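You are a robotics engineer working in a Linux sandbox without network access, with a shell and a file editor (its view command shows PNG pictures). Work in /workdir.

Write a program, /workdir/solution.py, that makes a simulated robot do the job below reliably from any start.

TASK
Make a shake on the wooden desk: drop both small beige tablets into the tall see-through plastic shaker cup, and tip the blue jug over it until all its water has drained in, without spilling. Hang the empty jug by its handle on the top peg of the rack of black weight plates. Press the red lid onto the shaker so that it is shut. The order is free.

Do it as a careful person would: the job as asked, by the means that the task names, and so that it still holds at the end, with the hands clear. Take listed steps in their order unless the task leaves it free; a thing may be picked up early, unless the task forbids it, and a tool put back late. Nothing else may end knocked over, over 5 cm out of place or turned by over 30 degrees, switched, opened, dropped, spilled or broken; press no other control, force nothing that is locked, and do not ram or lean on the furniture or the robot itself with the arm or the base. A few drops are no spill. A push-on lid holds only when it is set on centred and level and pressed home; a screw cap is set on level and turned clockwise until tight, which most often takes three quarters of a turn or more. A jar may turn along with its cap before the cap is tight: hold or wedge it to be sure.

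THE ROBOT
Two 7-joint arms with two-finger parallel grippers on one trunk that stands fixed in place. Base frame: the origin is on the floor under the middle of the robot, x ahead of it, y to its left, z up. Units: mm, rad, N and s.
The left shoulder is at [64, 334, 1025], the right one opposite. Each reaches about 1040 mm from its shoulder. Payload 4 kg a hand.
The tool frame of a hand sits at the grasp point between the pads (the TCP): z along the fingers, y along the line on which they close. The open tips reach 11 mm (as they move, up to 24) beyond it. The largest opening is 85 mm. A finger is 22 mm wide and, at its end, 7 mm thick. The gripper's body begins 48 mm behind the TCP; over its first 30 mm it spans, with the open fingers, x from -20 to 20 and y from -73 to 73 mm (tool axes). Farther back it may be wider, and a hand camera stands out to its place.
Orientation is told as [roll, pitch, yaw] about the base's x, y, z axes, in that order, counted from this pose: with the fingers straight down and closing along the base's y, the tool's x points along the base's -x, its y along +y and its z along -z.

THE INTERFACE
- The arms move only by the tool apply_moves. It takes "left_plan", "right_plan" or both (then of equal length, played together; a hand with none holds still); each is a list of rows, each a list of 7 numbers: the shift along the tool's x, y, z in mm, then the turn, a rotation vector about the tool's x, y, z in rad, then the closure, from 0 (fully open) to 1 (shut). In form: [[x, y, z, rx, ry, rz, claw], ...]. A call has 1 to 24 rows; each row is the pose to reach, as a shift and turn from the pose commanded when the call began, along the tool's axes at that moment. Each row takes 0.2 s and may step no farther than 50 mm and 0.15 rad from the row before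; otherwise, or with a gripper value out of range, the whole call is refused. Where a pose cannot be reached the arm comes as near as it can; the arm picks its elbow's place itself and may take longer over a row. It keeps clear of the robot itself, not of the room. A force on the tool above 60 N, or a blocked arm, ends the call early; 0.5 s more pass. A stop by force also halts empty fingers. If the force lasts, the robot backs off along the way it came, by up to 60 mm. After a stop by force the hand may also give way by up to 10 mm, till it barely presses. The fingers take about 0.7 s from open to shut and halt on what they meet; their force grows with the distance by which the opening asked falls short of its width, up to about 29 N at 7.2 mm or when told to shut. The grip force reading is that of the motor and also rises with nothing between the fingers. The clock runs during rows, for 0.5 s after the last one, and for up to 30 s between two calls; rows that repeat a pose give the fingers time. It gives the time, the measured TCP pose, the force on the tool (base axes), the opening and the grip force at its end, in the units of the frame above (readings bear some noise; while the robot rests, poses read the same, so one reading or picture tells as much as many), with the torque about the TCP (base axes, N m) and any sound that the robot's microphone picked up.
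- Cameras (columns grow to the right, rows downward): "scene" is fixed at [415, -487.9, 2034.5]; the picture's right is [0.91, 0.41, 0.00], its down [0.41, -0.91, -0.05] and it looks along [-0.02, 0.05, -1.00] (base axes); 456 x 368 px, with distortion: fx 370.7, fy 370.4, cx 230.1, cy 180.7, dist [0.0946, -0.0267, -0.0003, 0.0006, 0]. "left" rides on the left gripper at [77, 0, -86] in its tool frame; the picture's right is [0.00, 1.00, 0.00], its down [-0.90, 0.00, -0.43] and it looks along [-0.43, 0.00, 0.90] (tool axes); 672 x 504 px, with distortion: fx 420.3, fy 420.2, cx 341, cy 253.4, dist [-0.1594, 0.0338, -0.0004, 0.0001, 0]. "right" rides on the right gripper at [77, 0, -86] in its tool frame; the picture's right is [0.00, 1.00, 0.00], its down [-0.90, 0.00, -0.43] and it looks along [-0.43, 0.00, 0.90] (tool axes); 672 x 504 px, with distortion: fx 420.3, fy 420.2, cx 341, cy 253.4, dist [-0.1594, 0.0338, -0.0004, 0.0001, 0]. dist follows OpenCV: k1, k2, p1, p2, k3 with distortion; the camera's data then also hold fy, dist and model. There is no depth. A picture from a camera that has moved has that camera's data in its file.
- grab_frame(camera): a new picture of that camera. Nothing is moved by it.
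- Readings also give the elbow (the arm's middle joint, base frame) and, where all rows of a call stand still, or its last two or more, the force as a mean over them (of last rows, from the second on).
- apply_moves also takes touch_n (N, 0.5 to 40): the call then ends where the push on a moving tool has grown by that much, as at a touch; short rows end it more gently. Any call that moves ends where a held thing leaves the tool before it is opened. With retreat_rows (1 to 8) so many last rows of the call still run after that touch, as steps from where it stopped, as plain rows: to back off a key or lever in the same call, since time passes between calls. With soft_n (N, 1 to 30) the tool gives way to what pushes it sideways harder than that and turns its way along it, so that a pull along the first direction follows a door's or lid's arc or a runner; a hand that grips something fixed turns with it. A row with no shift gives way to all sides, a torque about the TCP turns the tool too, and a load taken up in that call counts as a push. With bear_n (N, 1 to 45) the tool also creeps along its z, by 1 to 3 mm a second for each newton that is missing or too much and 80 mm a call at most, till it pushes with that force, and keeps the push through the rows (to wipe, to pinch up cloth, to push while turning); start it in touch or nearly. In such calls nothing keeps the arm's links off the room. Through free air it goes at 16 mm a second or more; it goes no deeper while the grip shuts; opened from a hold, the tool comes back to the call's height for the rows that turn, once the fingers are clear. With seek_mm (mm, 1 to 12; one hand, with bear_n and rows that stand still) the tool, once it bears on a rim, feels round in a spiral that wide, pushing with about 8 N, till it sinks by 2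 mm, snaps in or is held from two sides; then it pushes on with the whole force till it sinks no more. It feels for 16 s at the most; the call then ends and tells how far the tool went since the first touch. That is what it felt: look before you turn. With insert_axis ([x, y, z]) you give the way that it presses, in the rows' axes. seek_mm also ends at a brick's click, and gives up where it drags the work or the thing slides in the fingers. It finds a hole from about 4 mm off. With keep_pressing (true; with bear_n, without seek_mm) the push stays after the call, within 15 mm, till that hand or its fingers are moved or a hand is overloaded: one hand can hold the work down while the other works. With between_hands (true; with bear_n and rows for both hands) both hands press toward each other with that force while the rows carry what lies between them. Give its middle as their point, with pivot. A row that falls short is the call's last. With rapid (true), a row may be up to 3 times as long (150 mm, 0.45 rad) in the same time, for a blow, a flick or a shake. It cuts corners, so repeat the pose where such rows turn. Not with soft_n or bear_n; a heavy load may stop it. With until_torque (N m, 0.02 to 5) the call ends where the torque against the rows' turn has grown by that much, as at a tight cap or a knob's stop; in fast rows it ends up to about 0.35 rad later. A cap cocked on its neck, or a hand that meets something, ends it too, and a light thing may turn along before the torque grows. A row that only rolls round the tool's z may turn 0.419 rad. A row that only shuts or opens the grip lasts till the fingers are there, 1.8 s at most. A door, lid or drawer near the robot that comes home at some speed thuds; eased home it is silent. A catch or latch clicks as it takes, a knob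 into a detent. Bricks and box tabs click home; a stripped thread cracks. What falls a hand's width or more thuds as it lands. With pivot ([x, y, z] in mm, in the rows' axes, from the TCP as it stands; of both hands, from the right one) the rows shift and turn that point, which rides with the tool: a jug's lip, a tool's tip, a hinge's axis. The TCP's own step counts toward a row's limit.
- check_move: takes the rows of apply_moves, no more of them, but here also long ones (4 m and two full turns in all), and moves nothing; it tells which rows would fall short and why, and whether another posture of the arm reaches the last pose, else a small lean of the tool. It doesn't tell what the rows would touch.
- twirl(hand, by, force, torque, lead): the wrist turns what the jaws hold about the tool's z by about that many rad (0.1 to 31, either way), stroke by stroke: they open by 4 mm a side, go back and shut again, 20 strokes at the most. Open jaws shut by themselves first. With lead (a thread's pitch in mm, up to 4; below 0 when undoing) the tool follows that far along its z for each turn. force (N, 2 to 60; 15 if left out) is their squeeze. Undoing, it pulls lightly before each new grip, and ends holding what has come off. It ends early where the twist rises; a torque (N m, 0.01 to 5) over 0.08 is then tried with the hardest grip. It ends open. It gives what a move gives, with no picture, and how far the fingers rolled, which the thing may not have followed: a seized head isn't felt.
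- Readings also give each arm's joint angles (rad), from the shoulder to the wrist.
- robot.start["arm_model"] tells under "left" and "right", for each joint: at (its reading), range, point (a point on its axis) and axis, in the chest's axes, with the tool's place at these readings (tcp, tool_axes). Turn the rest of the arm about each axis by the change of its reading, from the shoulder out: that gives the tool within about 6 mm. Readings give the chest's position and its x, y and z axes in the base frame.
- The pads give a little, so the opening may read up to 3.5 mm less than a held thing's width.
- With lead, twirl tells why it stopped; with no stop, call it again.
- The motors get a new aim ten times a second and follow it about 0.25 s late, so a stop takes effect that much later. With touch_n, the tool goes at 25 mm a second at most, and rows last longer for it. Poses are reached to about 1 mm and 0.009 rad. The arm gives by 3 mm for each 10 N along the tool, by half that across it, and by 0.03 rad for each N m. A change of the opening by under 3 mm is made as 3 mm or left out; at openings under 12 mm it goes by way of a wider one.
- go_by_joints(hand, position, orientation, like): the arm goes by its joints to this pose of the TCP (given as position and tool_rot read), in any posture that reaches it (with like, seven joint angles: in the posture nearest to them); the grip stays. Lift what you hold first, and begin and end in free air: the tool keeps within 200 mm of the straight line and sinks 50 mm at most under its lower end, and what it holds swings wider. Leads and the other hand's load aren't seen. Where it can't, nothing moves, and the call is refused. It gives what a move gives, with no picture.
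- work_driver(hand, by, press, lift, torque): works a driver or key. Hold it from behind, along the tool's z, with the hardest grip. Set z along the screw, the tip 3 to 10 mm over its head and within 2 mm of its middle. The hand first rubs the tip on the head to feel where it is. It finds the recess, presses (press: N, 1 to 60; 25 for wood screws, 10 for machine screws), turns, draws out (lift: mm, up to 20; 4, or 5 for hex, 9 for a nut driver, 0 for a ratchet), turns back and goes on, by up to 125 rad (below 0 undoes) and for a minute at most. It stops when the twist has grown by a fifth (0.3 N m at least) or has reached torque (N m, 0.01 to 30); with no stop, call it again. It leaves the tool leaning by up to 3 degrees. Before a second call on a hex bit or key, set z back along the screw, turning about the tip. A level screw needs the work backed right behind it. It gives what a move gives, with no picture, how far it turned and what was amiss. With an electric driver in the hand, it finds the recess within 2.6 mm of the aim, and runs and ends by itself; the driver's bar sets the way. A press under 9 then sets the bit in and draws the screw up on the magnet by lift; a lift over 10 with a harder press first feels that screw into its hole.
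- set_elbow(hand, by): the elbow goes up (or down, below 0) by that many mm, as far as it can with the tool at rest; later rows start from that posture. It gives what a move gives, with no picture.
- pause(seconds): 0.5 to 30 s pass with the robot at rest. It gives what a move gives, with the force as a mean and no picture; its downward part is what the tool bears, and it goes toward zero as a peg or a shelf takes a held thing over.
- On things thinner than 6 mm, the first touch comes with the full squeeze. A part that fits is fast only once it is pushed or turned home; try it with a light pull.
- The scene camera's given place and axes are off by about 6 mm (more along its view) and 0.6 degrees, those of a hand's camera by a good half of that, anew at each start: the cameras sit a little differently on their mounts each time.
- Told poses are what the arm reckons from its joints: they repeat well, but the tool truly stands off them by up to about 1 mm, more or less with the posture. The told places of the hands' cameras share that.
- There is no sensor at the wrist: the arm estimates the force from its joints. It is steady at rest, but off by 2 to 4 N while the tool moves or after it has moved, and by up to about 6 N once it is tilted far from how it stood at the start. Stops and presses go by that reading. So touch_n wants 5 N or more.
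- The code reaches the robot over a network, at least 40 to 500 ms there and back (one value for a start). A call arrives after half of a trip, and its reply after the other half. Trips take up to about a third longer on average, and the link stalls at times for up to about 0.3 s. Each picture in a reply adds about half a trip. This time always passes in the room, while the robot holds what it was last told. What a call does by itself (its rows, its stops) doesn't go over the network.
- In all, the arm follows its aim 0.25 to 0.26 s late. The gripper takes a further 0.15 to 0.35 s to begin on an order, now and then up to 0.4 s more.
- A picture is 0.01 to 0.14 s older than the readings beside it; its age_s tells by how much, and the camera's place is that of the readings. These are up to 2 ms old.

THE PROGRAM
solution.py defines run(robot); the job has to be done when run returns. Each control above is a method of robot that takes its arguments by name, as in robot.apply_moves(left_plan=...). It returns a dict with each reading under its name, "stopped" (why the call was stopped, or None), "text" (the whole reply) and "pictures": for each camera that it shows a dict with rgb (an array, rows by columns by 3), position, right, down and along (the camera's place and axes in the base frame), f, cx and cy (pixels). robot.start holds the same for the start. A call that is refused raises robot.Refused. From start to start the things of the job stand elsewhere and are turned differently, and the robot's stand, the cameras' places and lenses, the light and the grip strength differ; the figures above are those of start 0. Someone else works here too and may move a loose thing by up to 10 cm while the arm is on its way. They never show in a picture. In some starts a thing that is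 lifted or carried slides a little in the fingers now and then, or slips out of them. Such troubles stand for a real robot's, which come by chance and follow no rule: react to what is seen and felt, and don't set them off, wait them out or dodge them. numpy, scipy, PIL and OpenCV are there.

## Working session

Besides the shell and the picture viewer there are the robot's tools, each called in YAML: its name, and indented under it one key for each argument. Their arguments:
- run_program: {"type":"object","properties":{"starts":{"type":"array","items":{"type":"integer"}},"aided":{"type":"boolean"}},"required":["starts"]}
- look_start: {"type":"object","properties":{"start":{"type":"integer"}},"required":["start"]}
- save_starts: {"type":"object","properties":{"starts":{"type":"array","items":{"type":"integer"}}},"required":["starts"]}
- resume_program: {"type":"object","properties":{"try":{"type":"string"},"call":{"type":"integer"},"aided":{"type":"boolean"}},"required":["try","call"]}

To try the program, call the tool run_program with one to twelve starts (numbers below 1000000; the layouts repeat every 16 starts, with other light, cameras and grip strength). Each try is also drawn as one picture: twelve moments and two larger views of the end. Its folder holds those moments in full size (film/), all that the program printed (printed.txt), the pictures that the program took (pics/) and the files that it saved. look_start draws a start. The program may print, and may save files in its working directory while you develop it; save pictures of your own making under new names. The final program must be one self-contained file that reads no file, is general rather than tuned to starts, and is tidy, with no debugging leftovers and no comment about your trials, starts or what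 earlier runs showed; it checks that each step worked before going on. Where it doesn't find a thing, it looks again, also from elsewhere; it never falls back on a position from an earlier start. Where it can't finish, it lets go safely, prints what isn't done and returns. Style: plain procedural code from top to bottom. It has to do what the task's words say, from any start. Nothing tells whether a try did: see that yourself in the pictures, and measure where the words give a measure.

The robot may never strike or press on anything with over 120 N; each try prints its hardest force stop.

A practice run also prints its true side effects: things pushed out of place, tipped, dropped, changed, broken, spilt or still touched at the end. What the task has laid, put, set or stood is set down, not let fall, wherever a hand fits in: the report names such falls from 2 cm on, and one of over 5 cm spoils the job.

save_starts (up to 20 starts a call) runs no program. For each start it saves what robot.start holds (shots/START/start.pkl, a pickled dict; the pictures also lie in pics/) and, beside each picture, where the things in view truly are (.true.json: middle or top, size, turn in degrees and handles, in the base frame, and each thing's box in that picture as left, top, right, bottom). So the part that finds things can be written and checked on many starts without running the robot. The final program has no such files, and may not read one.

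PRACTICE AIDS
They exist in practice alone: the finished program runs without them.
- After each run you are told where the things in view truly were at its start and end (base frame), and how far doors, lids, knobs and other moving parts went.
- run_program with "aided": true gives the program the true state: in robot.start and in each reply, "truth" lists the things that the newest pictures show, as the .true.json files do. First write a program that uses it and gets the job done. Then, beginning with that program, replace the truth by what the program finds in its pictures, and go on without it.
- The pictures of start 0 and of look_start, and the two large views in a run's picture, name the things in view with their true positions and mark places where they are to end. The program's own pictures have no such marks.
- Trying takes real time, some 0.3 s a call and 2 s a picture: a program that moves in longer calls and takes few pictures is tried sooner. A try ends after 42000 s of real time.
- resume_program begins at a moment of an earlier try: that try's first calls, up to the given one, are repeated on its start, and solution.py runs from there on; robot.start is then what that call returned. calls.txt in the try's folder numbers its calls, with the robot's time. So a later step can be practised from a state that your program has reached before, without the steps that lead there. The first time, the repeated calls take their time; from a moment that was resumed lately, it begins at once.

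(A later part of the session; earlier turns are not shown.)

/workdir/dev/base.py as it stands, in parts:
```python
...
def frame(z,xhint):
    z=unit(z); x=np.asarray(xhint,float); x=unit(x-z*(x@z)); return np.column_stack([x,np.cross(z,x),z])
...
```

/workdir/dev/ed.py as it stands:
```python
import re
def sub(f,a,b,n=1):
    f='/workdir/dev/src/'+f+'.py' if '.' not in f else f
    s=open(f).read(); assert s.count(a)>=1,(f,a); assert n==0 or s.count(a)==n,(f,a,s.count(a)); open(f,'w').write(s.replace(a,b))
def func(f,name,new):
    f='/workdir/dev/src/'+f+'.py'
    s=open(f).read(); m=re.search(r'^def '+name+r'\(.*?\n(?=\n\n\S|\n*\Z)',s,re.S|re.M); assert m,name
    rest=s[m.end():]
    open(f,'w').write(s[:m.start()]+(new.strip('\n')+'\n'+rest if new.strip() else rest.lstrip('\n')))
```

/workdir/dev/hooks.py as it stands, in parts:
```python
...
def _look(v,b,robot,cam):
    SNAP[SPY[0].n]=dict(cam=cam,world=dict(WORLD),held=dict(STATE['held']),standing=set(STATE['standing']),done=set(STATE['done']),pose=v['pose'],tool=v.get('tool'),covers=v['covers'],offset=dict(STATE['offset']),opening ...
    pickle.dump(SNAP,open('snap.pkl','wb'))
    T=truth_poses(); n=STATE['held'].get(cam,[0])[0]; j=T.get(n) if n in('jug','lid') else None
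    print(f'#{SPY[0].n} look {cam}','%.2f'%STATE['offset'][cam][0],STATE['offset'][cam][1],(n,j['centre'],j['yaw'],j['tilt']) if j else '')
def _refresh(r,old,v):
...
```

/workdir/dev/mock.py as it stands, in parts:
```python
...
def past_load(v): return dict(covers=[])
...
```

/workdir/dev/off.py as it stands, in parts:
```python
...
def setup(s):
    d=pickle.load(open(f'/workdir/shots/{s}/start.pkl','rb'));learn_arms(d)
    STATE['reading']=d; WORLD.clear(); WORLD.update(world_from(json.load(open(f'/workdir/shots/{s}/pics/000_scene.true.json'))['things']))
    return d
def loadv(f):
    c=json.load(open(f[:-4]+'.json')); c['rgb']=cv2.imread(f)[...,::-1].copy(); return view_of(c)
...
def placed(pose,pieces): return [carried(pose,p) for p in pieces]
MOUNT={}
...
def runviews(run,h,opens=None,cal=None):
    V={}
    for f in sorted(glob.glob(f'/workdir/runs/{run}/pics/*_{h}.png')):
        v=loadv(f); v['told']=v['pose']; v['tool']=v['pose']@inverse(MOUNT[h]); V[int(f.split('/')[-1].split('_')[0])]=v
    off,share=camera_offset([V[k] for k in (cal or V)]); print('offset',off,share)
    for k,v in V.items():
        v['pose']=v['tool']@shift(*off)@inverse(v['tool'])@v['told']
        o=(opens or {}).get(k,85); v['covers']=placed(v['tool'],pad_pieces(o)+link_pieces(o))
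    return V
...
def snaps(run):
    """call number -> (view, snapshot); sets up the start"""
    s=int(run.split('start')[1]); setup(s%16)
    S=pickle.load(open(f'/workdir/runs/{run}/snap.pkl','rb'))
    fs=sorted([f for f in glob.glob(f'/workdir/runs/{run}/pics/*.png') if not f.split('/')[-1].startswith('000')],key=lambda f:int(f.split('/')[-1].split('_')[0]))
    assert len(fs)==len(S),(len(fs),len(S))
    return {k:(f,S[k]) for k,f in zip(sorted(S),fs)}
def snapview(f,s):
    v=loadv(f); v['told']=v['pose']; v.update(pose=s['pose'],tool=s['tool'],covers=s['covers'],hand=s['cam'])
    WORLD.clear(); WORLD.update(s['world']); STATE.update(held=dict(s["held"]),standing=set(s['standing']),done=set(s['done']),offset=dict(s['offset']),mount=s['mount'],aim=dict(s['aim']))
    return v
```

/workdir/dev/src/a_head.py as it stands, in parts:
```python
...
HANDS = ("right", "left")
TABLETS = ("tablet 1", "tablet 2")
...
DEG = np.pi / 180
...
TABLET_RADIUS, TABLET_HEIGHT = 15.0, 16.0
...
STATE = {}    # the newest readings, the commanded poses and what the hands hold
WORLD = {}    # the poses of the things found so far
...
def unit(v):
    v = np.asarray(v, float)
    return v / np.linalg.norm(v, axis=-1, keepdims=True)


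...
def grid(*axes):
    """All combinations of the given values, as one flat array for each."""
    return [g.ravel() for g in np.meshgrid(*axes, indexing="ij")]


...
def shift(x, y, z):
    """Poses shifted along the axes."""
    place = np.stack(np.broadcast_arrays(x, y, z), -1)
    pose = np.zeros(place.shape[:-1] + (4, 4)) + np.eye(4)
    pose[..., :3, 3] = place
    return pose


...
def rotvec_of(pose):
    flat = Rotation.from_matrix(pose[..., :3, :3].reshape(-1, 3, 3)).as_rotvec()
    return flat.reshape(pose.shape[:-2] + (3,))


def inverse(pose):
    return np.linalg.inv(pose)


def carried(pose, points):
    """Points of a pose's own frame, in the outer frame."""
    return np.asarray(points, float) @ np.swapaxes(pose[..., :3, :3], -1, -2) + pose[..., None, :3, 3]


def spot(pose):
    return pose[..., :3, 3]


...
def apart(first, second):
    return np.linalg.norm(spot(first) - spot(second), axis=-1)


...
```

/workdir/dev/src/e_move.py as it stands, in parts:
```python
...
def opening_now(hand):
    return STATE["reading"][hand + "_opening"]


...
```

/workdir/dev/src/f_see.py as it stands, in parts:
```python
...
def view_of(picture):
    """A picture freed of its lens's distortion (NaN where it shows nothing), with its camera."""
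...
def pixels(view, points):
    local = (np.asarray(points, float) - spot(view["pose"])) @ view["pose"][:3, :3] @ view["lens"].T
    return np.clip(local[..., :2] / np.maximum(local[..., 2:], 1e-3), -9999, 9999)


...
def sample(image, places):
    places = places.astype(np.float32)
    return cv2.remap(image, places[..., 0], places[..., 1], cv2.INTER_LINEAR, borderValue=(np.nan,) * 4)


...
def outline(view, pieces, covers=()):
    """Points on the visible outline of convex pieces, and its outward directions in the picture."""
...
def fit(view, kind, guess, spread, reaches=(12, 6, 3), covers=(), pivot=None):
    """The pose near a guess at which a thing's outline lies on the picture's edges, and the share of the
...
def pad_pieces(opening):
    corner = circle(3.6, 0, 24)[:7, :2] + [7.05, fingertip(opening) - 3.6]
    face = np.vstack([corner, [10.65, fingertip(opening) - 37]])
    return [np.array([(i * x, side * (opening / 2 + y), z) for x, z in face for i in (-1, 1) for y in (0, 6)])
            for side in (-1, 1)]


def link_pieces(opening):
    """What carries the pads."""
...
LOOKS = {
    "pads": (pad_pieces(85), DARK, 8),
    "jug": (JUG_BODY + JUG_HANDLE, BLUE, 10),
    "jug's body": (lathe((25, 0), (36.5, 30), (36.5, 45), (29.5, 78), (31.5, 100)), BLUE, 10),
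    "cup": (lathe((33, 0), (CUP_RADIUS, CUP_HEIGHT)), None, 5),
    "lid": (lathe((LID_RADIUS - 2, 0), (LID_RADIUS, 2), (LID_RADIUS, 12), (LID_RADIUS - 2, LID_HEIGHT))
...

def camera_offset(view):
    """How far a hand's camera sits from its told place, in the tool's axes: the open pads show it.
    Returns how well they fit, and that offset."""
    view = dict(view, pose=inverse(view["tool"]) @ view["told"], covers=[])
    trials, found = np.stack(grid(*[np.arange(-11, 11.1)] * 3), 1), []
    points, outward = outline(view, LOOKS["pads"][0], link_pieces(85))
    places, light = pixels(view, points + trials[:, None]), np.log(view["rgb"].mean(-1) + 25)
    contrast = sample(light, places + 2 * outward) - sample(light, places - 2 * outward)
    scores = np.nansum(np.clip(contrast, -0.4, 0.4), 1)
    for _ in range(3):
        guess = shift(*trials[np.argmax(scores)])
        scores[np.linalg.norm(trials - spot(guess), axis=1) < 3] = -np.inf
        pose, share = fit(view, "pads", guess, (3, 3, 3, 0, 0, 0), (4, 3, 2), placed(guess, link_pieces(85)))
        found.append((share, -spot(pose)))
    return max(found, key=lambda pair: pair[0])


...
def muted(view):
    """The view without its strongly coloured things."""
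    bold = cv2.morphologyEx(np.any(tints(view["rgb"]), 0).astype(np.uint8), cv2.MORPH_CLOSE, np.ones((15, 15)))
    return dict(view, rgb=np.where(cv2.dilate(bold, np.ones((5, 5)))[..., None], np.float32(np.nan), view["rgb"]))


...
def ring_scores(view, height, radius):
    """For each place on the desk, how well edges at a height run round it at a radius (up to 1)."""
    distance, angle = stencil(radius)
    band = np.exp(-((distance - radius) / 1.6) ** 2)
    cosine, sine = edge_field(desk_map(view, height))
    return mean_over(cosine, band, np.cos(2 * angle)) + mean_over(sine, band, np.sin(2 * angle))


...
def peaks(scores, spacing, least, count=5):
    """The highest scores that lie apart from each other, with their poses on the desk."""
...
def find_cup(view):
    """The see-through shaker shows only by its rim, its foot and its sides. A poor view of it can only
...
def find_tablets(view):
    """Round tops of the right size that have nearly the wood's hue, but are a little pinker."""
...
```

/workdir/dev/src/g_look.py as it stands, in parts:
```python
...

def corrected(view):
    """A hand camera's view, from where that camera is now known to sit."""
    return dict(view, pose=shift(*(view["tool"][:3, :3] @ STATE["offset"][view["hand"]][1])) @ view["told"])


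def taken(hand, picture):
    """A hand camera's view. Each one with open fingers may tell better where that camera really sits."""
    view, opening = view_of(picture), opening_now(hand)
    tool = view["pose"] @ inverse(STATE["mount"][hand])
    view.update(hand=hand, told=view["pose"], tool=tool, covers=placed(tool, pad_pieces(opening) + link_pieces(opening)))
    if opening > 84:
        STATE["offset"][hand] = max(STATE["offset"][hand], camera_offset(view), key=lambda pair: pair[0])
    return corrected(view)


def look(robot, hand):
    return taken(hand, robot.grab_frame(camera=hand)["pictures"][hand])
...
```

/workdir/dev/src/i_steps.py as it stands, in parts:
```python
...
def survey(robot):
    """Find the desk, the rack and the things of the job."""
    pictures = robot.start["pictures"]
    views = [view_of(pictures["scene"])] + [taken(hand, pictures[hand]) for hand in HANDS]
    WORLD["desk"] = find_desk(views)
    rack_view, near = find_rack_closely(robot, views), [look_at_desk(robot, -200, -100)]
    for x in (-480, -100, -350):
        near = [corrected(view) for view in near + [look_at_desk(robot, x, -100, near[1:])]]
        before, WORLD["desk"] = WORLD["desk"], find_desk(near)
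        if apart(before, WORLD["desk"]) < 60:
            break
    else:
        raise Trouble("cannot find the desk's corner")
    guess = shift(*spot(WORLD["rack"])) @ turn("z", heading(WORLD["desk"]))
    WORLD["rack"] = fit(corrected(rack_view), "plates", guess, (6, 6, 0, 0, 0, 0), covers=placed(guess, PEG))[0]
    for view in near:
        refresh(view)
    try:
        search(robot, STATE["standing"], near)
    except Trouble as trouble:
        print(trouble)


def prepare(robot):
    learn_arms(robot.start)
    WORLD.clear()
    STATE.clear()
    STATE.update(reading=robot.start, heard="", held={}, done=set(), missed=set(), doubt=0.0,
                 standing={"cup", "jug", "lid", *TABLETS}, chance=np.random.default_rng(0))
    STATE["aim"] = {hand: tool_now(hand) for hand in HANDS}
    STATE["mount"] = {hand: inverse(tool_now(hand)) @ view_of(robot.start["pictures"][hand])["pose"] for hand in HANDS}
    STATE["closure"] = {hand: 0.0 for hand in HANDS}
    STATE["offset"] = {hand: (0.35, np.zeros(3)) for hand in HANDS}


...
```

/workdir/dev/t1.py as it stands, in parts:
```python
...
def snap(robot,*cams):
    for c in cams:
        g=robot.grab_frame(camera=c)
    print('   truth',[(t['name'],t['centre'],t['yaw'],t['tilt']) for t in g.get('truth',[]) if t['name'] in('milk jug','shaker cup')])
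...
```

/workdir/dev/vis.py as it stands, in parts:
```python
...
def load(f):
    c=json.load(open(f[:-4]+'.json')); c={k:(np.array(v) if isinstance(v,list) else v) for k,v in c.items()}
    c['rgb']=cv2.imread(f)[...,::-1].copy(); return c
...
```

View /tmp/a.png

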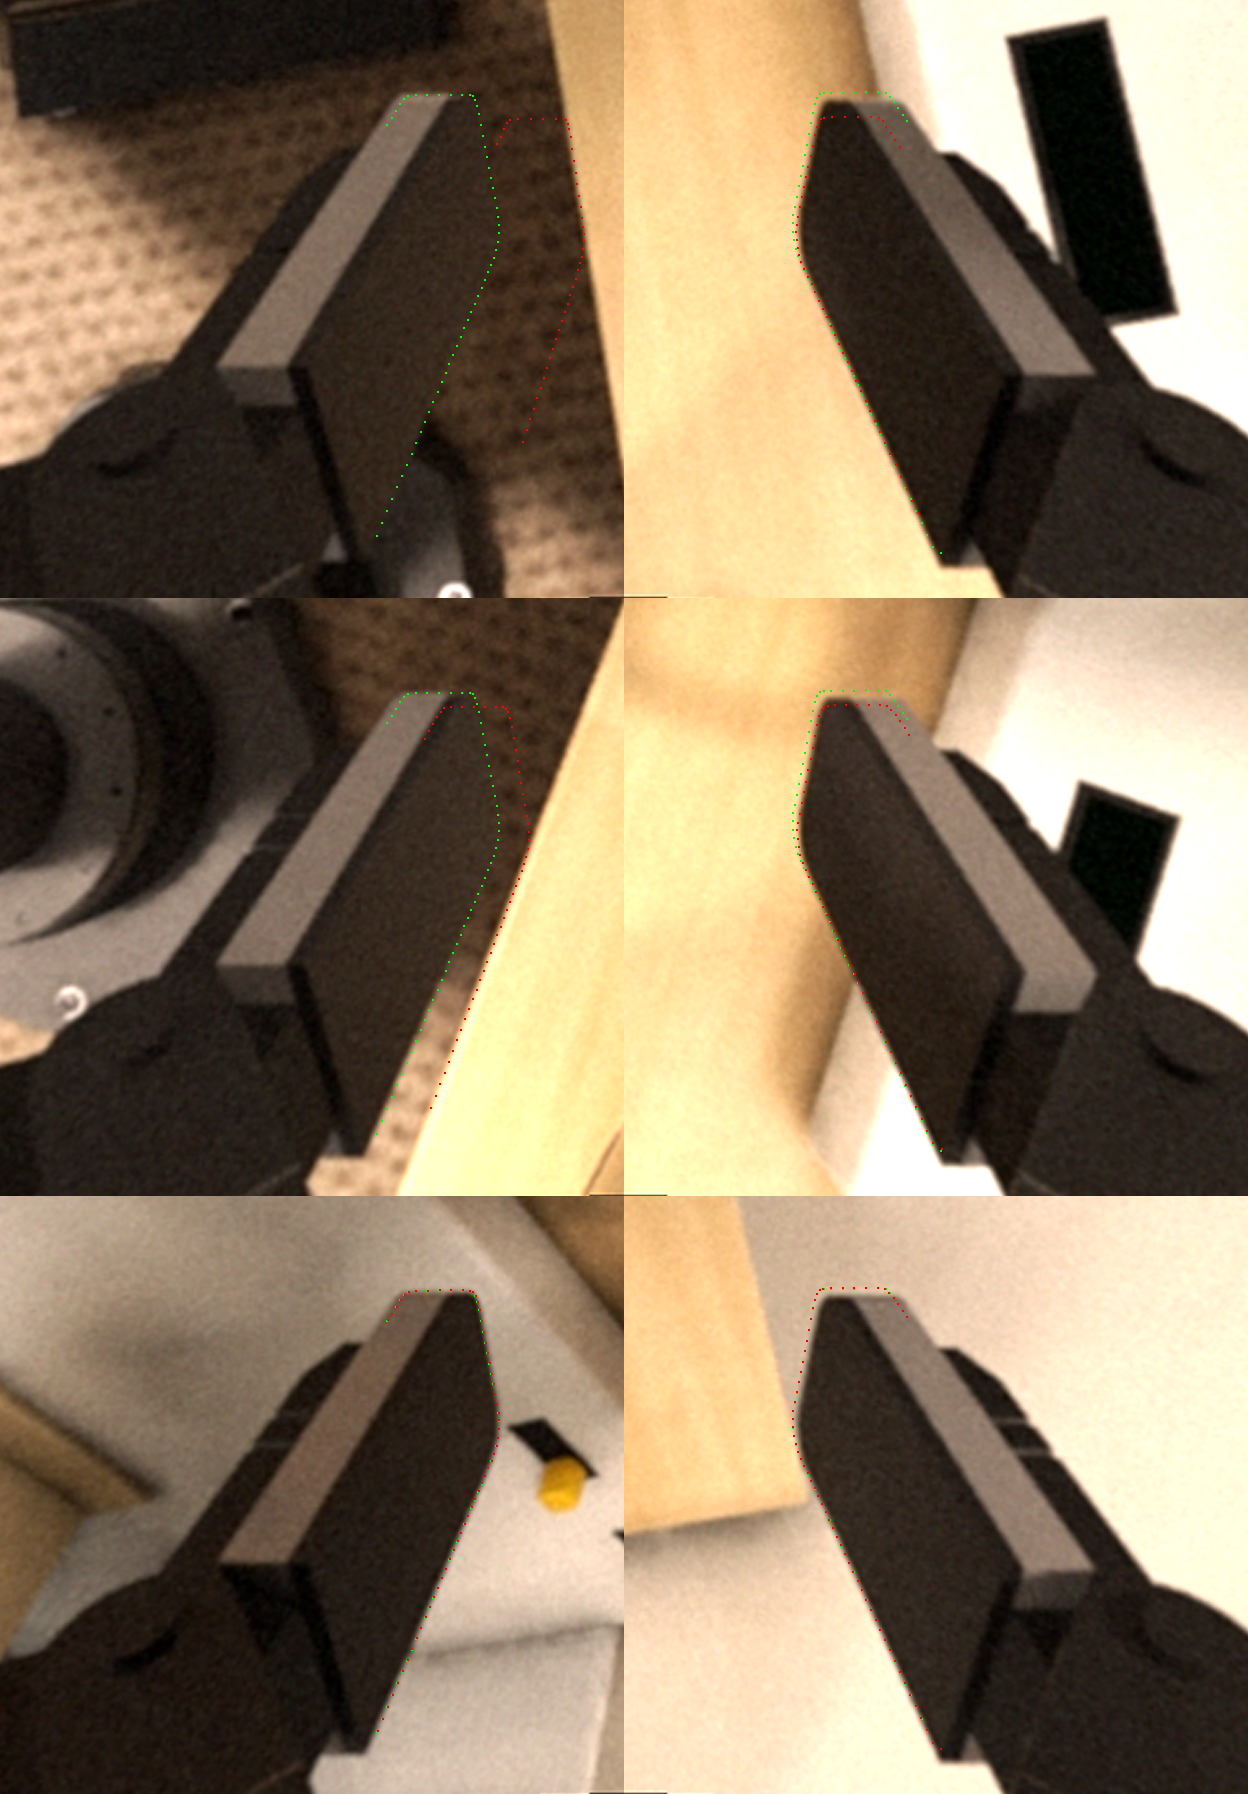

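```bash
cd /workdir; cat > dev/w12.py <<'E'
exec(open('/workdir/dev/off.py').read())
def cam_off(view,rot):
    trials, found = np.stack(grid(*[np.arange(-10, 10.1)] * 3), 1), []
    points, outward = outline(view, LOOKS["pads"][0], link_pieces(85))
    places, light = pixels(view, points + trials[:, None]), np.log(view["rgb"].mean(-1) + 25)
    contrast = sample(light, places + 2 * outward) - sample(light, places - 2 * outward)
    scores = np.nansum(np.clip(contrast, -0.4, 0.4), 1)
    for _ in range(3):
        guess = shift(*trials[np.argmax(scores)])
        scores[np.linalg.norm(trials - spot(guess), axis=1) < 3] = -np.inf
        pose, share = fit(view, "pads", guess, (3, 3, 3, rot, rot, rot), (4, 3, 2), placed(guess, link_pieces(85)), view['pose'])
        found.append((share, inverse(pose)))
    return max(found, key=lambda pair: pair[0])
for run in sys.argv[1:]:
    s=int(run.split('start')[1]); setup(s%16)
    ok=None
    if glob.glob(f'/workdir/runs/{run}/snap.pkl') and int(run[:3])>=12:
        ok={f for k,(f,s) in snaps(run).items() if s['opening']>84}
    for h in HANDS:
        o=[]; comp=None
        fs=sorted(glob.glob(f'/workdir/runs/{run}/pics/*_{h}.png'),key=lambda f:int(f.split('/')[-1].split('_')[0]))
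        fs=[f for f in fs if ok is None or f in ok or '/000_' in f][:7 if ok else 4]
        for f in fs:
            v=loadv(f); comp=v['rgb'] if comp is None else np.maximum(comp,v['rgb'])
            w=dict(v,rgb=comp,pose=MOUNT[h])
            sh,off=cam_off(w,0.4); o.append(f'{sh:.2f} {spot(off).round(1)} {rotvec_of(inverse(MOUNT[h])@off@MOUNT[h])[2]/DEG:.1f}')
        print(run,h,' | '.join(o))
E
OMP_NUM_THREADS=1 python3 dev/w12.py 014_start13 014_start2 013_start2 012_start6 007_start{16,18,20,21,22,25,27,28}
```

```text
014_start13 right 0.76 [ 0.6 -2.4  3.2] -0.2 | 0.86 [ 0.6 -2.4  3.2] -0.2 | 0.82 [ 0.6 -2.4  3.2] -0.2 | 0.80 [ 0.6 -2.4  3.2] -0.2 | 0.82 [ 0.6 -2.4  3.2] -0.2 | 0.82 [ 0.6 -2.4  3.2] -0.2 | 0.82 [ 0.6 -2.4  3.2] -0.2
014_start13 left 0.71 [ 4.  -2.8 -3.4] -0.0 | 0.82 [ 3.9 -2.8 -3.3] 0.0 | 0.81 [ 3.9 -2.8 -3.4] -0.0 | 0.77 [ 3.9 -2.8 -3.5] -0.0 | 0.83 [ 3.9 -2.8 -3.4] -0.0 | 0.83 [ 3.9 -2.8 -3.4] -0.0 | 0.84 [ 3.9 -2.8 -3.4] -0.0
014_start2 right 0.78 [ 1.1 -1.7  2.3] 0.0 | 0.87 [ 1.1 -1.7  2.2] 0.1 | 0.86 [ 1.1 -1.7  2.2] 0.1 | 0.82 [ 1.1 -1.7  2.2] 0.1 | 0.88 [ 1.1 -1.7  2.2] 0.1 | 0.83 [ 1.  -1.7  2.2] 0.1 | 0.88 [ 1.  -1.7  2.3] 0.1
014_start2 left 0.62 [-1.4 -2.  -1.1] 0.1 | 0.85 [-1.4 -2.  -1.1] 0.1
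013_start2 right 0.78 [ 1.1 -1.7  2.3] 0.0 | 0.85 [ 1.1 -1.7  2.2] 0.1 | 0.82 [ 1.  -1.7  2.2] 0.1 | 0.81 [ 1.1 -1.7  2.2] 0.0 | 0.85 [ 1.  -1.7  2.3] 0.1
013_start2 left 0.62 [-1.4 -2.  -1.1] 0.1 | 0.82 [-1.4 -2.  -1.1] 0.1
012_start6 right 0.76 [ 4.5  1.2 -2.6] -0.2
012_start6 left 0.78 [ 2.5 -3.1 -3.5] 0.0
007_start16 right 0.68 [ 3.   0.9 -6. ] -0.2 | 0.74 [ 3.   0.9 -6.1] -0.2 | 0.81 [ 3.   0.9 -6.1] -0.2 | 0.80 [ 3.   0.9 -6. ] -0.2
007_start16 left 0.85 [-3.  -1.6  3.4] 0.1
007_start18 right 0.78 [ 1.4 -3.1 -1.7] 0.0 | 0.82 [ 1.4 -3.1 -1.8] 0.1 | 0.81 [ 1.4 -3.  -1.8] 0.1 | 0.86 [ 1.4 -3.  -1.9] 0.1
007_start18 left 0.72 [ 1.   2.5 -8.7] 0.0
007_start20 right 0.88 [4.7 2.2 1.5] -0.0 | 0.85 [4.7 2.1 1.5] -0.0 | 0.85 [4.7 2.1 1.5] -0.0
007_start20 left 0.71 [-0.6 -0.5  0.3] 0.1 | 0.79 [-0.6 -0.5  0.3] 0.1 | 0.81 [-0.6 -0.5  0.3] 0.1
007_start21 right 0.80 [ 1.1 -0.8 -3.3] 0.2 | 0.84 [ 1.1 -0.8 -3.5] 0.1 | 0.82 [ 1.1 -0.8 -3.4] 0.2 | 0.89 [ 1.1 -0.8 -3.4] 0.2
007_start21 left 0.82 [ 3.1 -2.7 -1.2] 0.2 | 0.86 [ 3.1 -2.7 -1.3] 0.2
007_start22 right 0.76 [ 2.6 -4.  -2.8] 0.1 | 0.84 [ 2.7 -4.  -2.8] 0.1
007_start22 left 0.72 [-0.2 -4.  -0.8] 0.2 | 0.73 [-0.2 -4.  -0.8] 0.2 | 0.76 [-0.2 -4.  -0.8] 0.2 | 0.77 [-0.2 -4.  -0.7] 0.2
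007_start25 right 0.72 [ 2.4 -1.4 -1.5] -0.1 | 0.79 [ 2.4 -1.4 -1.5] -0.1 | 0.77 [ 2.4 -1.4 -1.5] -0.2 | 0.85 [ 2.4 -1.4 -1.5] -0.1
007_start25 left 0.82 [-1.8 -4.2 -4.5] -0.2
007_start27 right 0.78 [ 2.2 -2.3 -6. ] -0.2 | 0.81 [ 2.2 -2.3 -6. ] -0.3
007_start27 left 0.79 [-6.3 -3.4  3.4] -0.0 | 0.81 [-6.3 -3.4  3.4] 0.0 | 0.82 [-6.3 -3.4  3.3] 0.0 | 0.81 [-6.4 -3.4  3.4] 0.0
007_start28 right 0.87 [ 4.5 -1.9 -2.1] 0.1 | 0.87 [ 4.5 -1.9 -2. ] 0.1 | 0.85 [ 4.5 -1.9 -2.1] 0.1
007_start28 left 0.72 [-1.2 -5.4 -3. ] 0.3 | 0.80 [-1.2 -5.4 -2.9] 0.4 | 0.86 [-1.2 -5.4 -2.7] 0.4/workdir/dev/w12.py:5: RuntimeWarning: invalid value encountered in log
  places, light = pixels(view, points + trials[:, None]), np.log(view["rgb"].mean(-1) + 25)
```

```bash
cd /workdir; cp -r dev/src /tmp/src_old; python3 - <<'E'
exec(open('/workdir/dev/ed.py').read())
func('f_see','camera_offset','''def camera_offset(view):
    """How a hand's camera sits off its told place: the open pads show it, in a view given in the tool's
    frame. Returns how well they fit, and the correction."""
    trials, found = np.stack(grid(*[np.arange(-11, 11.1)] * 3), 1), []
    points, outward = outline(view, LOOKS["pads"][0], link_pieces(85))
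    places, light = pixels(view, points + trials[:, None]), np.log(np.abs(view["rgb"].mean(-1)) + 25)
    contrast = sample(light, places + 2 * outward) - sample(light, places - 2 * outward)
    scores = np.nansum(np.clip(contrast, -0.4, 0.4), 1)
    for _ in range(3):
        guess = shift(*trials[np.argmax(scores)])
        scores[np.linalg.norm(trials - spot(guess), axis=1) < 3] = -np.inf
        pose, share = fit(view, "pads", guess, (3, 3, 3, 0.4, 0.4, 0.4), (4, 3, 2), placed(guess, link_pieces(85)),
                          view["pose"])
        found.append((share, inverse(pose)))
    return max(found, key=lambda pair: pair[0])
''')
func('g_look','corrected','''def corrected(view):
    """A hand camera's view, from where that camera is now known to sit."""
    return dict(view, pose=view["tool"] @ STATE["offset"][view["hand"]][1] @ STATE["mount"][view["hand"]])
''')
func('g_look','taken','''def taken(hand, picture):
    """A hand camera's view. Those with open fingers are laid over each other, so that the dark pads stand
    out against the brightest that was ever behind them, and tell where that camera really sits."""
    view, opening, mount = view_of(picture), opening_now(hand), STATE["mount"][hand]
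    if opening > 84:
        STATE["brightest"][hand] = np.maximum(STATE["brightest"][hand], view["rgb"])
        offset = camera_offset(dict(view, rgb=STATE["brightest"][hand], pose=mount))
        STATE["offset"][hand] = max(STATE["offset"][hand], offset, key=lambda pair: pair[0])
    tool = view["pose"] @ inverse(mount)
    return corrected(dict(view, hand=hand, tool=tool, covers=placed(tool, pad_pieces(opening) + link_pieces(opening))))
''')
sub('i_steps','''    STATE["offset"] = {hand: (0.35, np.zeros(3)) for hand in HANDS}
''','''    STATE["offset"] = {hand: (0.35, np.eye(4)) for hand in HANDS}
    STATE["brightest"] = {hand: 0.0 for hand in HANDS}
''')
E
sed -i "s/STATE\['offset'\]\[cam\]\[1\],(n/spot(STATE['offset'][cam][1]),(n/" dev/hooks.py
cat >> dev/off.py <<'E'
def replay(run):
    """yields call number, recalibrated view, snapshot"""
    S=snaps(run); s0=next(iter(S.values()))[1]; mount=s0['mount']
    keep=dict(offset={h:(0.35,np.eye(4)) for h in HANDS},brightest={h:0. for h in HANDS},mount=mount)
    def pic(f):
        c=json.load(open(f[:-4]+'.json')); c['rgb']=cv2.imread(f)[...,::-1].copy(); return c
    for h in HANDS:
        STATE.update(keep); STATE['reading']={h+'_opening':85}; taken(h,pic(f'/workdir/runs/{run}/pics/000_{h}.png'))
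    for k,(f,s) in S.items():
        old=snapview(f,s); STATE.update(keep); STATE['reading']={s['cam']+'_opening':s['opening']}
        yield k,taken(s['cam'],pic(f)),s,old
E
cat > dev/w13.py <<'E'
exec(open('/workdir/dev/off.py').read())
import collections
for run in sys.argv[1:]:
    E=collections.defaultdict(list)
    for k,v,s,old in replay(run):
        if 'desk' not in WORLD: continue
        T=s['truth']
        for tag,w in (('new',v),('old',old)):
            w=past_load(w); WORLD.pop('cup',None)
            for n,fd in (('cup',find_cup),('lid',find_lid),('jug',find_jug)):
                if n not in s['standing'] or n not in T: continue
                p=fd(w)
                if p is None: continue
                e=carried(p,[(18.5*(n=='jug'),0,0)])[0,:2]-T[n]['centre'][:2]
                if np.linalg.norm(e)<15: E[n,s['cam'],tag].append(e)
    for key in sorted(E):
        e=np.array(E[key]); print(run,key,len(e),'mean',e.mean(0),'sd',e.std(0),'rms %.2f'%np.sqrt((e**2).sum(1).mean()))
E
OMP_NUM_THREADS=1 python3 dev/w13.py 014_start13 & OMP_NUM_THREADS=1 python3 dev/w13.py 014_start2 013_start2; wait
```

```text
014_start2 ('cup', 'right', 'new') 12 mean [-0.81 -0.47] sd [0.9  1.32] rms 1.85
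014_start2 ('cup', 'right', 'old') 12 mean [-0.99 -0.61] sd [0.79 1.27] rms 1.89
014_start2 ('jug', 'right', 'new') 12 mean [-0.87  0.44] sd [0.51 0.54] rms 1.22
014_start2 ('jug', 'right', 'old') 12 mean [-0.89  0.4 ] sd [0.48 0.63] rms 1.26
014_start2 ('lid', 'right', 'new') 15 mean [ 0.23 -0.06] sd [0.39 0.51] rms 0.69
014_start2 ('lid', 'right', 'old') 16 mean [ 0.19 -0.06] sd [0.3  0.49] rms 0.61
013_start2 ('cup', 'right', 'new') 10 mean [-0.51  0.3 ] sd [0.47 0.67] rms 1.01
013_start2 ('cup', 'right', 'old') 10 mean [-0.54 -0.07] sd [0.44 0.68] rms 0.98
013_start2 ('jug', 'right', 'new') 20 mean [-1.08  0.65] sd [0.46 0.36] rms 1.39
013_start2 ('jug', 'right', 'old') 20 mean [-1.15  0.7 ] sd [0.46 0.43] rms 1.49
013_start2 ('lid', 'right', 'new') 4 mean [-0.46  0.21] sd [0.54 0.05] rms 0.74
013_start2 ('lid', 'right', 'old') 4 mean [-0.42  0.06] sd [0.4  0.03] rms 0.59
014_start13 ('cup', 'left', 'new') 5 mean [-1.5   1.33] sd [0.4 0.3] rms 2.07
014_start13 ('cup', 'left', 'old') 5 mean [-1.82  1.48] sd [0.54 0.37] rms 2.44
014_start13 ('cup', 'right', 'new') 9 mean [-0.22  0.54] sd [1.02 0.81] rms 1.43
014_start13 ('cup', 'right', 'old') 9 mean [-0.61  2.85] sd [1.2  1.83] rms 3.64
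014_start13 ('jug', 'left', 'new') 13 mean [-0.77  0.57] sd [0.53 0.44] rms 1.18
014_start13 ('jug', 'left', 'old') 12 mean [-0.88  0.18] sd [0.57 0.59] rms 1.22
014_start13 ('jug', 'right', 'new') 19 mean [-0.31 -0.04] sd [0.64 0.65] rms 0.96
014_start13 ('jug', 'right', 'old') 17 mean [-0.26 -0.01] sd [0.68 1.28] rms 1.47
014_start13 ('lid', 'left', 'new') 13 mean [-1.93  1.17] sd [0.39 0.58] rms 2.36
014_start13 ('lid', 'left', 'old') 13 mean [-2.53  1.21] sd [0.45 0.76] rms 2.94
014_start13 ('lid', 'right', 'new') 12 mean [-0.14 -0.34] sd [1.04 1.19] rms 1.62
014_start13 ('lid', 'right', 'old') 13 mean [-0.37  0.89] sd [2.1  1.57] rms 2.79
```

```bash
cd /workdir; cat > dev/w14.py <<'E'
exec(open('/workdir/dev/off.py').read())
for run in sys.argv[1:]:
    for k,v,s,old in replay(run):
        if 'desk' not in WORLD or 'cup' not in s['truth']: continue
        T=s['truth']['cup']; w=past_load(v); WORLD.pop('cup',None); p=find_cup(w)
        if p is None: continue
        tr=shift(*T['centre'][:2],780)
        d=spot(tr)+[0,0,150]-spot(w['pose']); u=unit(d[:2]); R=np.array([u,[-u[1],u[0]]])
        o=f"{run} #{k} {s['cam'][0]} dist{np.linalg.norm(d):.0f} zen{np.degrees(np.arctan2(np.hypot(*d[:2]),-d[2])):.0f} bear{np.degrees(np.arctan2(u[1],u[0])):5.0f} all{R@(spot(p)-spot(tr))[:2]}"
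        plain=muted(w)
        for z,r in ((150,36.5),(1,32.5)):
            c=[(sc,q) for sc,q in peaks(ring_scores(plain,z,r),15,0.1,8) if apart(q,tr)<9]
            o+=f' z{z} {c[0][0]:.2f} {R@(spot(c[0][1])-spot(tr))[:2]}' if c else f' z{z} -'
        print(o)
E
OMP_NUM_THREADS=1 python3 dev/w14.py 014_start13 > /tmp/o1 & OMP_NUM_THREADS=1 python3 dev/w14.py 014_start2 013_start2; wait; cat /tmp/o1
```

```text
014_start2 #12 r dist282 zen29 bear   92 all[ 2.26 -0.24] z150 0.62 [ 1.76 -0.13] z1 0.32 [4.15 0.39]
014_start2 #26 r dist190 zen24 bear  167 all[-0.83  1.  ] z150 0.39 [-2.03  1.02] z1 0.39 [0.69 0.38]
014_start2 #45 r dist187 zen24 bear  -43 all[-2.22  0.4 ] z150 0.40 [-3.06 -0.06] z1 0.46 [-1.97  0.71]
014_start2 #49 r dist189 zen25 bear  -44 all[-1.45 -0.37] z150 0.45 [0.72 0.04] z1 0.37 [-2.   -0.44]
014_start2 #66 r dist207 zen14 bear   43 all[ 0.24 -0.76] z150 0.45 [-3.46 -0.2 ] z1 0.40 [ 5.76 -1.88]
014_start2 #67 r dist207 zen14 bear   43 all[-1.28 -0.77] z150 0.45 [-3.39 -0.13] z1 0.40 [ 5.59 -0.7 ]
014_start2 #69 r dist180 zen0 bear   50 all[-0.33  0.21] z150 0.48 [-0.96  0.54] z1 0.53 [0.57 0.19]
014_start2 #89 r dist217 zen13 bear   42 all[-2.77  0.46] z150 0.49 [-2.97  0.3 ] z1 -
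014_start2 #140 r dist206 zen6 bear -119 all[ 1.9 -0.5] z150 0.53 [ 0.52 -0.66] z1 0.52 [4.  6.1]
014_start2 #141 r dist206 zen6 bear -119 all[ 1.95 -0.41] z150 0.52 [ 0.53 -0.64] z1 0.52 [4.08 6.18]
014_start2 #151 r dist205 zen6 bear -136 all[ 2.   -0.03] z150 0.51 [ 0.79 -0.59] z1 0.52 [4.   0.19]
014_start2 #152 r dist205 zen6 bear -135 all[2.01 0.16] z150 0.51 [ 0.78 -0.38] z1 0.53 [1.34 6.21]
013_start2 #12 r dist283 zen29 bear   93 all[2.01 0.47] z150 0.62 [1.49 0.41] z1 0.32 [3.72 0.57]
013_start2 #14 r dist272 zen25 bear -133 all[ 0.21 -1.72] z150 0.39 [ 0.17 -0.29] z1 0.31 [ 0.44 -3.15]
013_start2 #29 r dist205 zen7 bear  -41 all[-0.69 -0.47] z150 0.58 [-0.98 -0.77] z1 0.65 [-0.4  -0.07]
013_start2 #30 r dist205 zen7 bear  -41 all[-0.48 -0.22] z150 0.59 [-0.98 -0.72] z1 0.66 [-0.43 -0.01]
013_start2 #42 r dist204 zen7 bear  -37 all[ 0.22 -0.28] z150 0.58 [-0.51 -0.68] z1 0.66 [ 0.48 -0.13]
013_start2 #43 r dist204 zen7 bear  -37 all[ 0.11 -0.34] z150 0.57 [-0.55 -0.77] z1 0.66 [ 0.23 -0.16]
013_start2 #55 r dist203 zen6 bear  -36 all[0.11 0.05] z150 0.59 [-0.41 -0.52] z1 0.63 [0.18 0.39]
013_start2 #56 r dist203 zen6 bear  -37 all[-0.04 -0.04] z150 0.59 [-0.52 -0.56] z1 0.65 [0.04 0.28]
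013_start2 #68 r dist203 zen6 bear  -35 all[-0.84 -0.25] z150 0.59 [-1.18 -1.08] z1 0.66 [-0.62 -0.06]
013_start2 #69 r dist203 zen6 bear  -35 all[-0.9  -0.32] z150 0.59 [-1.21 -1.08] z1 0.63 [-0.69 -0.22]
014_start13 #8 l dist282 zen26 bear  -79 all[-1.61 -1.47] z150 0.53 [-1.68 -1.42] z1 0.36 [-1.86 -0.54]
014_start13 #53 l dist279 zen25 bear  -81 all[-1.64 -1.13] z150 0.53 [-1.63 -1.3 ] z1 0.41 [-1.96 -0.08]
014_start13 #68 l dist207 zen5 bear  -63 all[-1.51 -0.25] z150 0.54 [-1.62  0.23] z1 0.67 [-1.56 -0.1 ]
014_start13 #106 l dist272 zen22 bear  -60 all[-2.61 -0.92] z150 0.43 [-2.57 -0.8 ] z1 0.44 [-2.67 -1.12]
014_start13 #121 l dist207 zen5 bear  -35 all[-1.64 -0.08] z150 0.57 [-1.56 -0.01] z1 0.65 [-1.77 -0.16]
014_start13 #131 r dist276 zen15 bear -158 all[0.97 0.11] z150 0.60 [-0.04  0.39] z1 0.67 [1.02 0.15]
014_start13 #211 r dist224 zen22 bear   96 all[ 0.01 -0.93] z150 0.58 [ 0.33 -0.7 ] z1 0.31 [ 0.11 -1.29]
014_start13 #212 r dist223 zen22 bear   96 all[-0.04 -0.92] z150 0.59 [ 0.32 -0.73] z1 0.30 [-0.43 -0.88]
014_start13 #214 r dist194 zen8 bear  109 all[ 0.02 -0.11] z150 0.54 [ 0.16 -0.09] z1 0.60 [-0.15 -0.07]
014_start13 #216 r dist169 zen5 bear -121 all[-0.1   0.06] z150 0.63 [-0.85 -0.05] z1 0.54 [0.65 0.3 ]
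014_start13 #218 r dist152 zen14 bear -103 all[-0.16 -0.34] z150 0.40 [-2.19  0.04] z1 0.57 [ 0.45 -0.56]
014_start13 #234 r dist232 zen20 bear   94 all[ 0.94 -0.88] z150 0.54 [-1.08 -1.1 ] z1 -
014_start13 #294 r dist203 zen5 bear  140 all[ 2.61 -0.28] z150 0.53 [ 0.66 -0.62] z1 0.61 [ 4.04 -0.15]
014_start13 #295 r dist203 zen5 bear  140 all[ 2.62 -0.29] z150 0.54 [ 0.67 -0.63] z1 0.62 [ 4.06 -0.16]
```

```bash
cd /workdir; cat dev/w7.py; cat dev/mock.py
```

```text
"""finder statistics on all stored views with truth"""
exec(open('/workdir/dev/off.py').read())
LAST=[]
def surest(found,least):
    LAST[:]=found
    score, pose = max(found, key=lambda pair: pair[0], default=(0, None))
    return pose if score > least else None
def inview(v,P,h):
    p=pixels(v,carried(P,np.vstack([circle(35,0,12),circle(35,h,12)])))
    m=np.isfinite(v['rgb'][...,0])&(painted(v,v['covers'])==0)
    return np.nan_to_num(sample(m.astype(np.float32),p[:,None])).mean()
def test(tag,v,T,names):
    for n in names:
        f={'cup':find_cup,'jug':find_jug,'lid':find_lid}[n]; f(v)
        tol=12 if n!='lid' else 25
        good=[(s,apart(p,T[n]),wrap(heading(p)-heading(T[n]))/DEG) for s,p in LAST if apart(p,T[n])<tol]; bad=[s for s,p in LAST if apart(p,T[n])>=tol]
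        g=max(good,default=(0,0,0)); R[n].append((tag,inview(v,T[n],{'cup':150,'jug':100,'lid':14}[n]),*g,max(bad,default=0)))
R={'cup':[],'jug':[],'lid':[]}
for run in SURVEY:
    V=allviews(run); T=dict(WORLD)
    for (k,h),v in V.items():
        if h!='scene' and k: test(f'{run}#{k}',v,T,R)
for run in sys.argv[1:]:
    S=snaps(run); T0=dict(WORLD); seen=[]
    for k,(f,s) in S.items():
        if s['cam']=='scene' or any(np.abs(s['pose']-p).max()<8 for p in seen): continue
        seen.append(s['pose']); v=past_load(snapview(f,s)); T=dict(T0); t=s['truth']
        if 'jug' in t: T['jug']=shift(*t['jug']['centre'][:2],780)@turn('z',t['jug']['yaw']*DEG)@shift(-18.5,0,0)
        if 'cup' in t: T['cup']=shift(*t['cup']['centre'][:2],780)
        test(f'{run}#{k}',v,T,[n for n in R if n in s['standing']])
pickle.dump(R,open('/tmp/R.pkl','wb'))
for n,r in R.items():
    a=np.array([x[1:] for x in r]); full=a[:,0]>0.9
    print(n,len(a),'full',full.sum(),'true score pct',np.percentile(a[full,1],[0,5,10,25,50]),'false top',np.sort(a[:,4])[-8:],'err',np.percentile(a[full,2],[50,90,100]))
    print('   low:',[(x[0],round(x[2],2)) for x in sorted([x for x in r if x[1]>0.9],key=lambda x:x[2])[:8]])
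    print('   false:',[(x[0],round(x[5],2),round(x[2],2)) for x in sorted(r,key=lambda x:-x[5])[:6]])
    if n=='jug': print('   angle',[(x[0],round(x[2],2),round(x[4])) for x in r if abs(x[4])>5 and x[2]>0.4])
"""Kinematic dry run with perfect vision: python3 dev/mock.py starts... [-p seed]"""
exec(open('/workdir/dev/off.py').read())
TRUE={}; LOG=[]
class Mock:
    class Refused(Exception): pass
    def __init__(s,d):
        s.start=d; s.r={k:v for k,v in d.items() if k!='pictures'}; s.t=0; s.mingap=99
    def put(s,h,q):
        T=forward(h,q)[0]; s.r=dict(s.r); s.r[h+'_joint angles']=q; s.r[h+'_position']=spot(T); s.r[h+'_tool_rot']=Rotation.from_matrix((T@DOWN)[:3,:3]).as_euler('xyz'); s.r['stopped']=None
    def go_by_joints(s,hand,position,orientation,like):
        s.t+=1.2+np.abs(np.array(like)-s.r[hand+'_joint angles']).max()*1.5; s.put(hand,np.array(like)); return s.r
    def pause(s,seconds): s.t+=seconds; return s.r
    def apply_moves(s,left_plan=None,right_plan=None,**o):
        h='left' if left_plan else 'right'; rows=np.array(left_plan or right_plan); assert len(rows)<=24
        st=np.diff(np.vstack([np.zeros(6),rows[:,:6]]),axis=0); assert np.linalg.norm(st[:,:3],axis=1).max()<50 and np.linalg.norm(st[:,3:],axis=1).max()<.15,st
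        q=np.array(s.r[h+'_joint angles']); A=STATE['aim'][h]; s.t+=0.2*len(rows)+0.8; stop=None
        for r in rows:
            T=A@pose_of(r[:3],r[3:6]); q2,sh=track(h,q,T)
            if sh>3 or joint_slack(h,q2)<0: stop='short'; break
            q=q2
            if h in STATE['held'] and 'touch_n' in o:
                n,g=STATE['held'][h]; P=T@inverse(g)
                if P[2,3]<779 or (n=='lid' and P[2,3]<780+CUP_HEIGHT and apart(P,TRUE['cup'])<160) or (n=='jug' and apart(P,WORLD['rack'])<150 and carried(P,[JUG_HOLE])[0,2]<PEG_HEIGHT-6): stop='touch'; break
        s.put(h,q); s.r['stopped']=stop; op=85*(1-rows[-1,6]); s.r[h+'_grip_force']=5*(op<28); s.r['text']='heard: snap'*('bear_n' in o)
        if op<5: op=WIDTHS[kind_of(min([n for n in TRUE if n not in('desk','rack','cup')],key=lambda n:apart(TRUE[n],T)) if h not in STATE['held'] else STATE['held'][h][0])][0]
        s.r[h+'_opening']=op
        if h in STATE['held']: TRUE[STATE['held'][h][0]]=T@inverse(STATE['held'][h][1])
        return s.r
def look(robot,h): robot.t+=.4; return dict(hand=h,tool=tool_now(h),pose=tool_now(h)@CAM)
def refresh(v):
    S={n for n in STATE['standing'] if TRUE[n][2,3]<850}
    for n in S: WORLD[n]=on_desk(TRUE[n])
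    return S
def measure_grip(v): return STATE['held'][v['hand']][1]
def fit(v,k,g,*a,**o): return g,1.0
def past_load(v): return dict(covers=[])
def in_place(v,n): return True
def survey(robot):
    WORLD['desk'],WORLD['rack']=TRUE['desk'],TRUE['rack']
    look_at(robot, carried(WORLD["rack"], [(70, 0, 0)])[0], 260, 50, toward=heading(WORLD["rack"]) + np.pi)
    [look_at(robot, carried(WORLD["desk"], [(x, -100, 50)])[0], 370) for x in (-200, -480)]
    refresh(None)
def desc(g):
    z=-g[:3,2]; return '%d/%d'%(round(np.arctan2(g[0,1],-g[1,1])/DEG+180)%360,round(np.arccos(min(z[2],1))/DEG))
def wrapf(n,after):
    f=globals()[n]
    def g(*a,**k):
        t=time.time(); r=f(*a,**k); LOG.append(after(a,r)+'(%.0fs)'%(time.time()-t)*(time.time()-t>8)); return r
    globals()[n]=g
wrapf('take',lambda a,r:f"{a[1][0]}{r['hand'][0].upper()}{desc(r['grip'])}:{r['cost']:.1f}")
wrapf('bring',lambda a,r:f">{a[-1].split()[-1]}:{r['cost']:.1f}")
wrapf('set_down',lambda a,r:'set%s'%spot(inverse(WORLD['desk'])@a[2])[:2].round().astype(int))
wrapf('tip',lambda a,r:'tip%.0f'%r)
def truth_of(s,seed=None):
    d=setup(s); W=dict(WORLD); a,b=W.pop('tablets'); W['tablet 1'],W['tablet 2']=a,b
    for n in ('cup','lid',*TABLETS): W[n]=shift(*spot(W[n]))@turn('z',heading(W['desk']))
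    if seed:
        rng=np.random.default_rng(seed*100+s); WORLD.clear(); WORLD.update(W)
        for n in ('jug','cup','lid',*TABLETS):
            for _ in range(50):
                P=shift(*rng.uniform(-70,70,2),0)@W[n]@turn('z',rng.uniform(-3.14,3.14)*(n=='jug'))
                B=LOAD_BALLS.get(kind_of(n),np.array([(0,0,37,37.)]))
                if gap(carried(P,B[:,:3]),B[:,3],solids([n,'desk']))>15 and (inverse(W['desk'])@P)[1,3]<-30 and (inverse(W['desk'])@P)[0,3]<-20: W[n]=WORLD[n]=P; break
    return d,W
if __name__=='__main__':
    a=sys.argv[1:]; seed=None
    if '-p' in a: seed=int(a[-1]); a=a[:-2]
    for s in map(int,a):
        d,W=truth_of(s,seed); TRUE.clear(); TRUE.update(W); LOG.clear(); R=Mock(d); t=time.time()
        try: run(R)
        except Trouble as e: LOG.append('FAIL '+str(e))
        print(s,len(STATE['done']),'sim %.0f cpu %.0f'%(R.t,time.time()-t),' '.join(LOG),flush=True)
```

```bash
cd /workdir; cat > dev/w15.py <<'E'
exec(open('/workdir/dev/off.py').read())
for run in sys.argv[1:]:
    for k,v,s,old in replay(run):
        if abs(s['opening']-50.4)>1: continue
        for n in TABLETS:
            if n in WORLD and n in s['standing'] and apart(WORLD[n],v['tool'])<70:
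                o=f'{run} #{k} d{apart(WORLD[n],v["tool"]):.0f}'
                for least in (3,5,8):
                    LOOKS['tablet']=(LOOKS['tablet'][0],None,least)
                    u=v['tool'][:3,0]*[1,1,0]+v['tool'][:3,2]*[1,1,0]; u=unit(u)
                    r=[fit(v,'tablet',shift(*(u*d))@WORLD[n],(2,2,1.5,0,0,3))[1] for d in (0,10,20,40)]
                    o+=f' | {np.array(r)}'
                sc=ring_scores(muted(v),TABLET_HEIGHT-.5,14.7); c=peaks(sc,8,0.05,8)
                o+=' ring %s'%[(round(float(a),2),round(float(apart(p,WORLD[n])),1)) for a,p in c[:3]]
                o+=' find %s'%[round(float(apart(p,WORLD[n])),1) for p in find_tablets(v)]
                print(o)
E
OMP_NUM_THREADS=1 python3 dev/w15.py 014_start13 > /tmp/o1 & OMP_NUM_THREADS=1 python3 dev/w15.py 014_start2; wait; cat /tmp/o1
```

```text
014_start2 #20 d62 | [0.5  0.54 0.56 0.6 ] | [0.5  0.36 0.38 0.44] | [0.5  0.22 0.22 0.17] ring [(0.54, 7.1), (0.46, 1.6), (0.37, 109.7)] find [5.9]
014_start2 #22 d27 | [0.55 0.54 0.65 0.58] | [0.55 0.59 0.52 0.42] | [0.55 0.15 0.29 0.23] ring [(0.4, 2.0), (0.39, 104.9), (0.36, 99.0)] find []
014_start2 #39 d60 | [0.52 0.54 0.57 0.49] | [0.52 0.52 0.48 0.43] | [0.5  0.41 0.23 0.25] ring [(0.6, 0.7), (0.49, 8.4), (0.36, 124.0)] find [0.7]
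014_start2 #41 d26 | [0.44 0.52 0.48 0.7 ] | [0.44 0.4  0.5  0.39] | [0.5  0.16 0.12 0.3 ] ring [(0.59, 1.0), (0.46, 9.4), (0.44, 62.4)] find [1.0]
014_start13 #15 d57 | [0.7  0.45 0.47 0.29] | [0.7  0.34 0.17 0.05] | [0.61 0.11 0.09 0.  ] ring [(0.64, 0.5), (0.54, 9.8), (0.4, 175.9)] find [0.5]
014_start13 #17 d25 | [0.52 0.32 0.33 0.2 ] | [0.48 0.29 0.14 0.05] | [0.29 0.29 0.1  0.03] ring [(0.49, 2.3), (0.38, 111.2), (0.38, 176.1)] find [2.3]
014_start13 #28 d57 | [0.45 0.45 0.28 0.31] | [0.45 0.4  0.14 0.14] | [0.48 0.22 0.14 0.12] ring [(0.77, 6.3), (0.61, 2.8), (0.43, 201.2)] find [6.3]
014_start13 #30 d25 | [0.52 0.3  0.31 0.28] | [0.41 0.38 0.12 0.13] | [0.34 0.29 0.12 0.07] ring [(0.59, 0.8), (0.44, 8.4), (0.43, 111.5)] find [0.8]
014_start13 #58 d60 | [0.42 0.46 0.41 0.23] | [0.42 0.25 0.19 0.14] | [0.42 0.02 0.09 0.02] ring [(0.6, 2.5), (0.47, 6.2), (0.33, 140.2)] find [2.5]
014_start13 #60 d27 | [0.42 0.41 0.23 0.25] | [0.44 0.18 0.17 0.07] | [0.38 0.08 0.12 0.  ] ring [(0.5, 1.6), (0.34, 141.3), (0.32, 155.1)] find [1.6]
014_start13 #75 d62 | [0.4  0.29 0.42 0.29] | [0.4  0.23 0.14 0.1 ] | [0.4  0.23 0.1  0.  ] ring [(0.68, 0.1), (0.67, 123.3), (0.41, 8.6)] find [0.1, 123.3]
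014_start13 #77 d27 | [0.26 0.35 0.25 0.3 ] | [0.26 0.19 0.12 0.02] | [0.32 0.06 0.1  0.  ] ring [(0.58, 4.0), (0.38, 112.5), (0.35, 96.3)] find [4.0]
014_start13 #86 d62 | [0.33 0.44 0.26 0.15] | [0.33 0.23 0.08 0.  ] | [0.25 0.15 0.04 0.  ] ring [(0.6, 1.1), (0.58, 123.9), (0.33, 7.8)] find [1.1, 123.9]
014_start13 #88 d27 | [0.5  0.25 0.29 0.18] | [0.48 0.25 0.08 0.04] | [0.36 0.06 0.04 0.  ] ring [(0.52, 2.3), (0.35, 107.2), (0.29, 7.4)] find [2.3]
014_start13 #111 d62 | [0.31 0.33 0.42 0.15] | [0.31 0.17 0.2  0.  ] | [0.31 0.1  0.04 0.  ] ring [(0.59, 1.0), (0.57, 122.3), (0.34, 7.7)] find [1.0, 122.3]
014_start13 #113 d27 | [0.48 0.4  0.23 0.24] | [0.44 0.12 0.04 0.04] | [0.44 0.1  0.02 0.  ] ring [(0.54, 1.6), (0.36, 106.6), (0.28, 110.6)] find [1.6]
```

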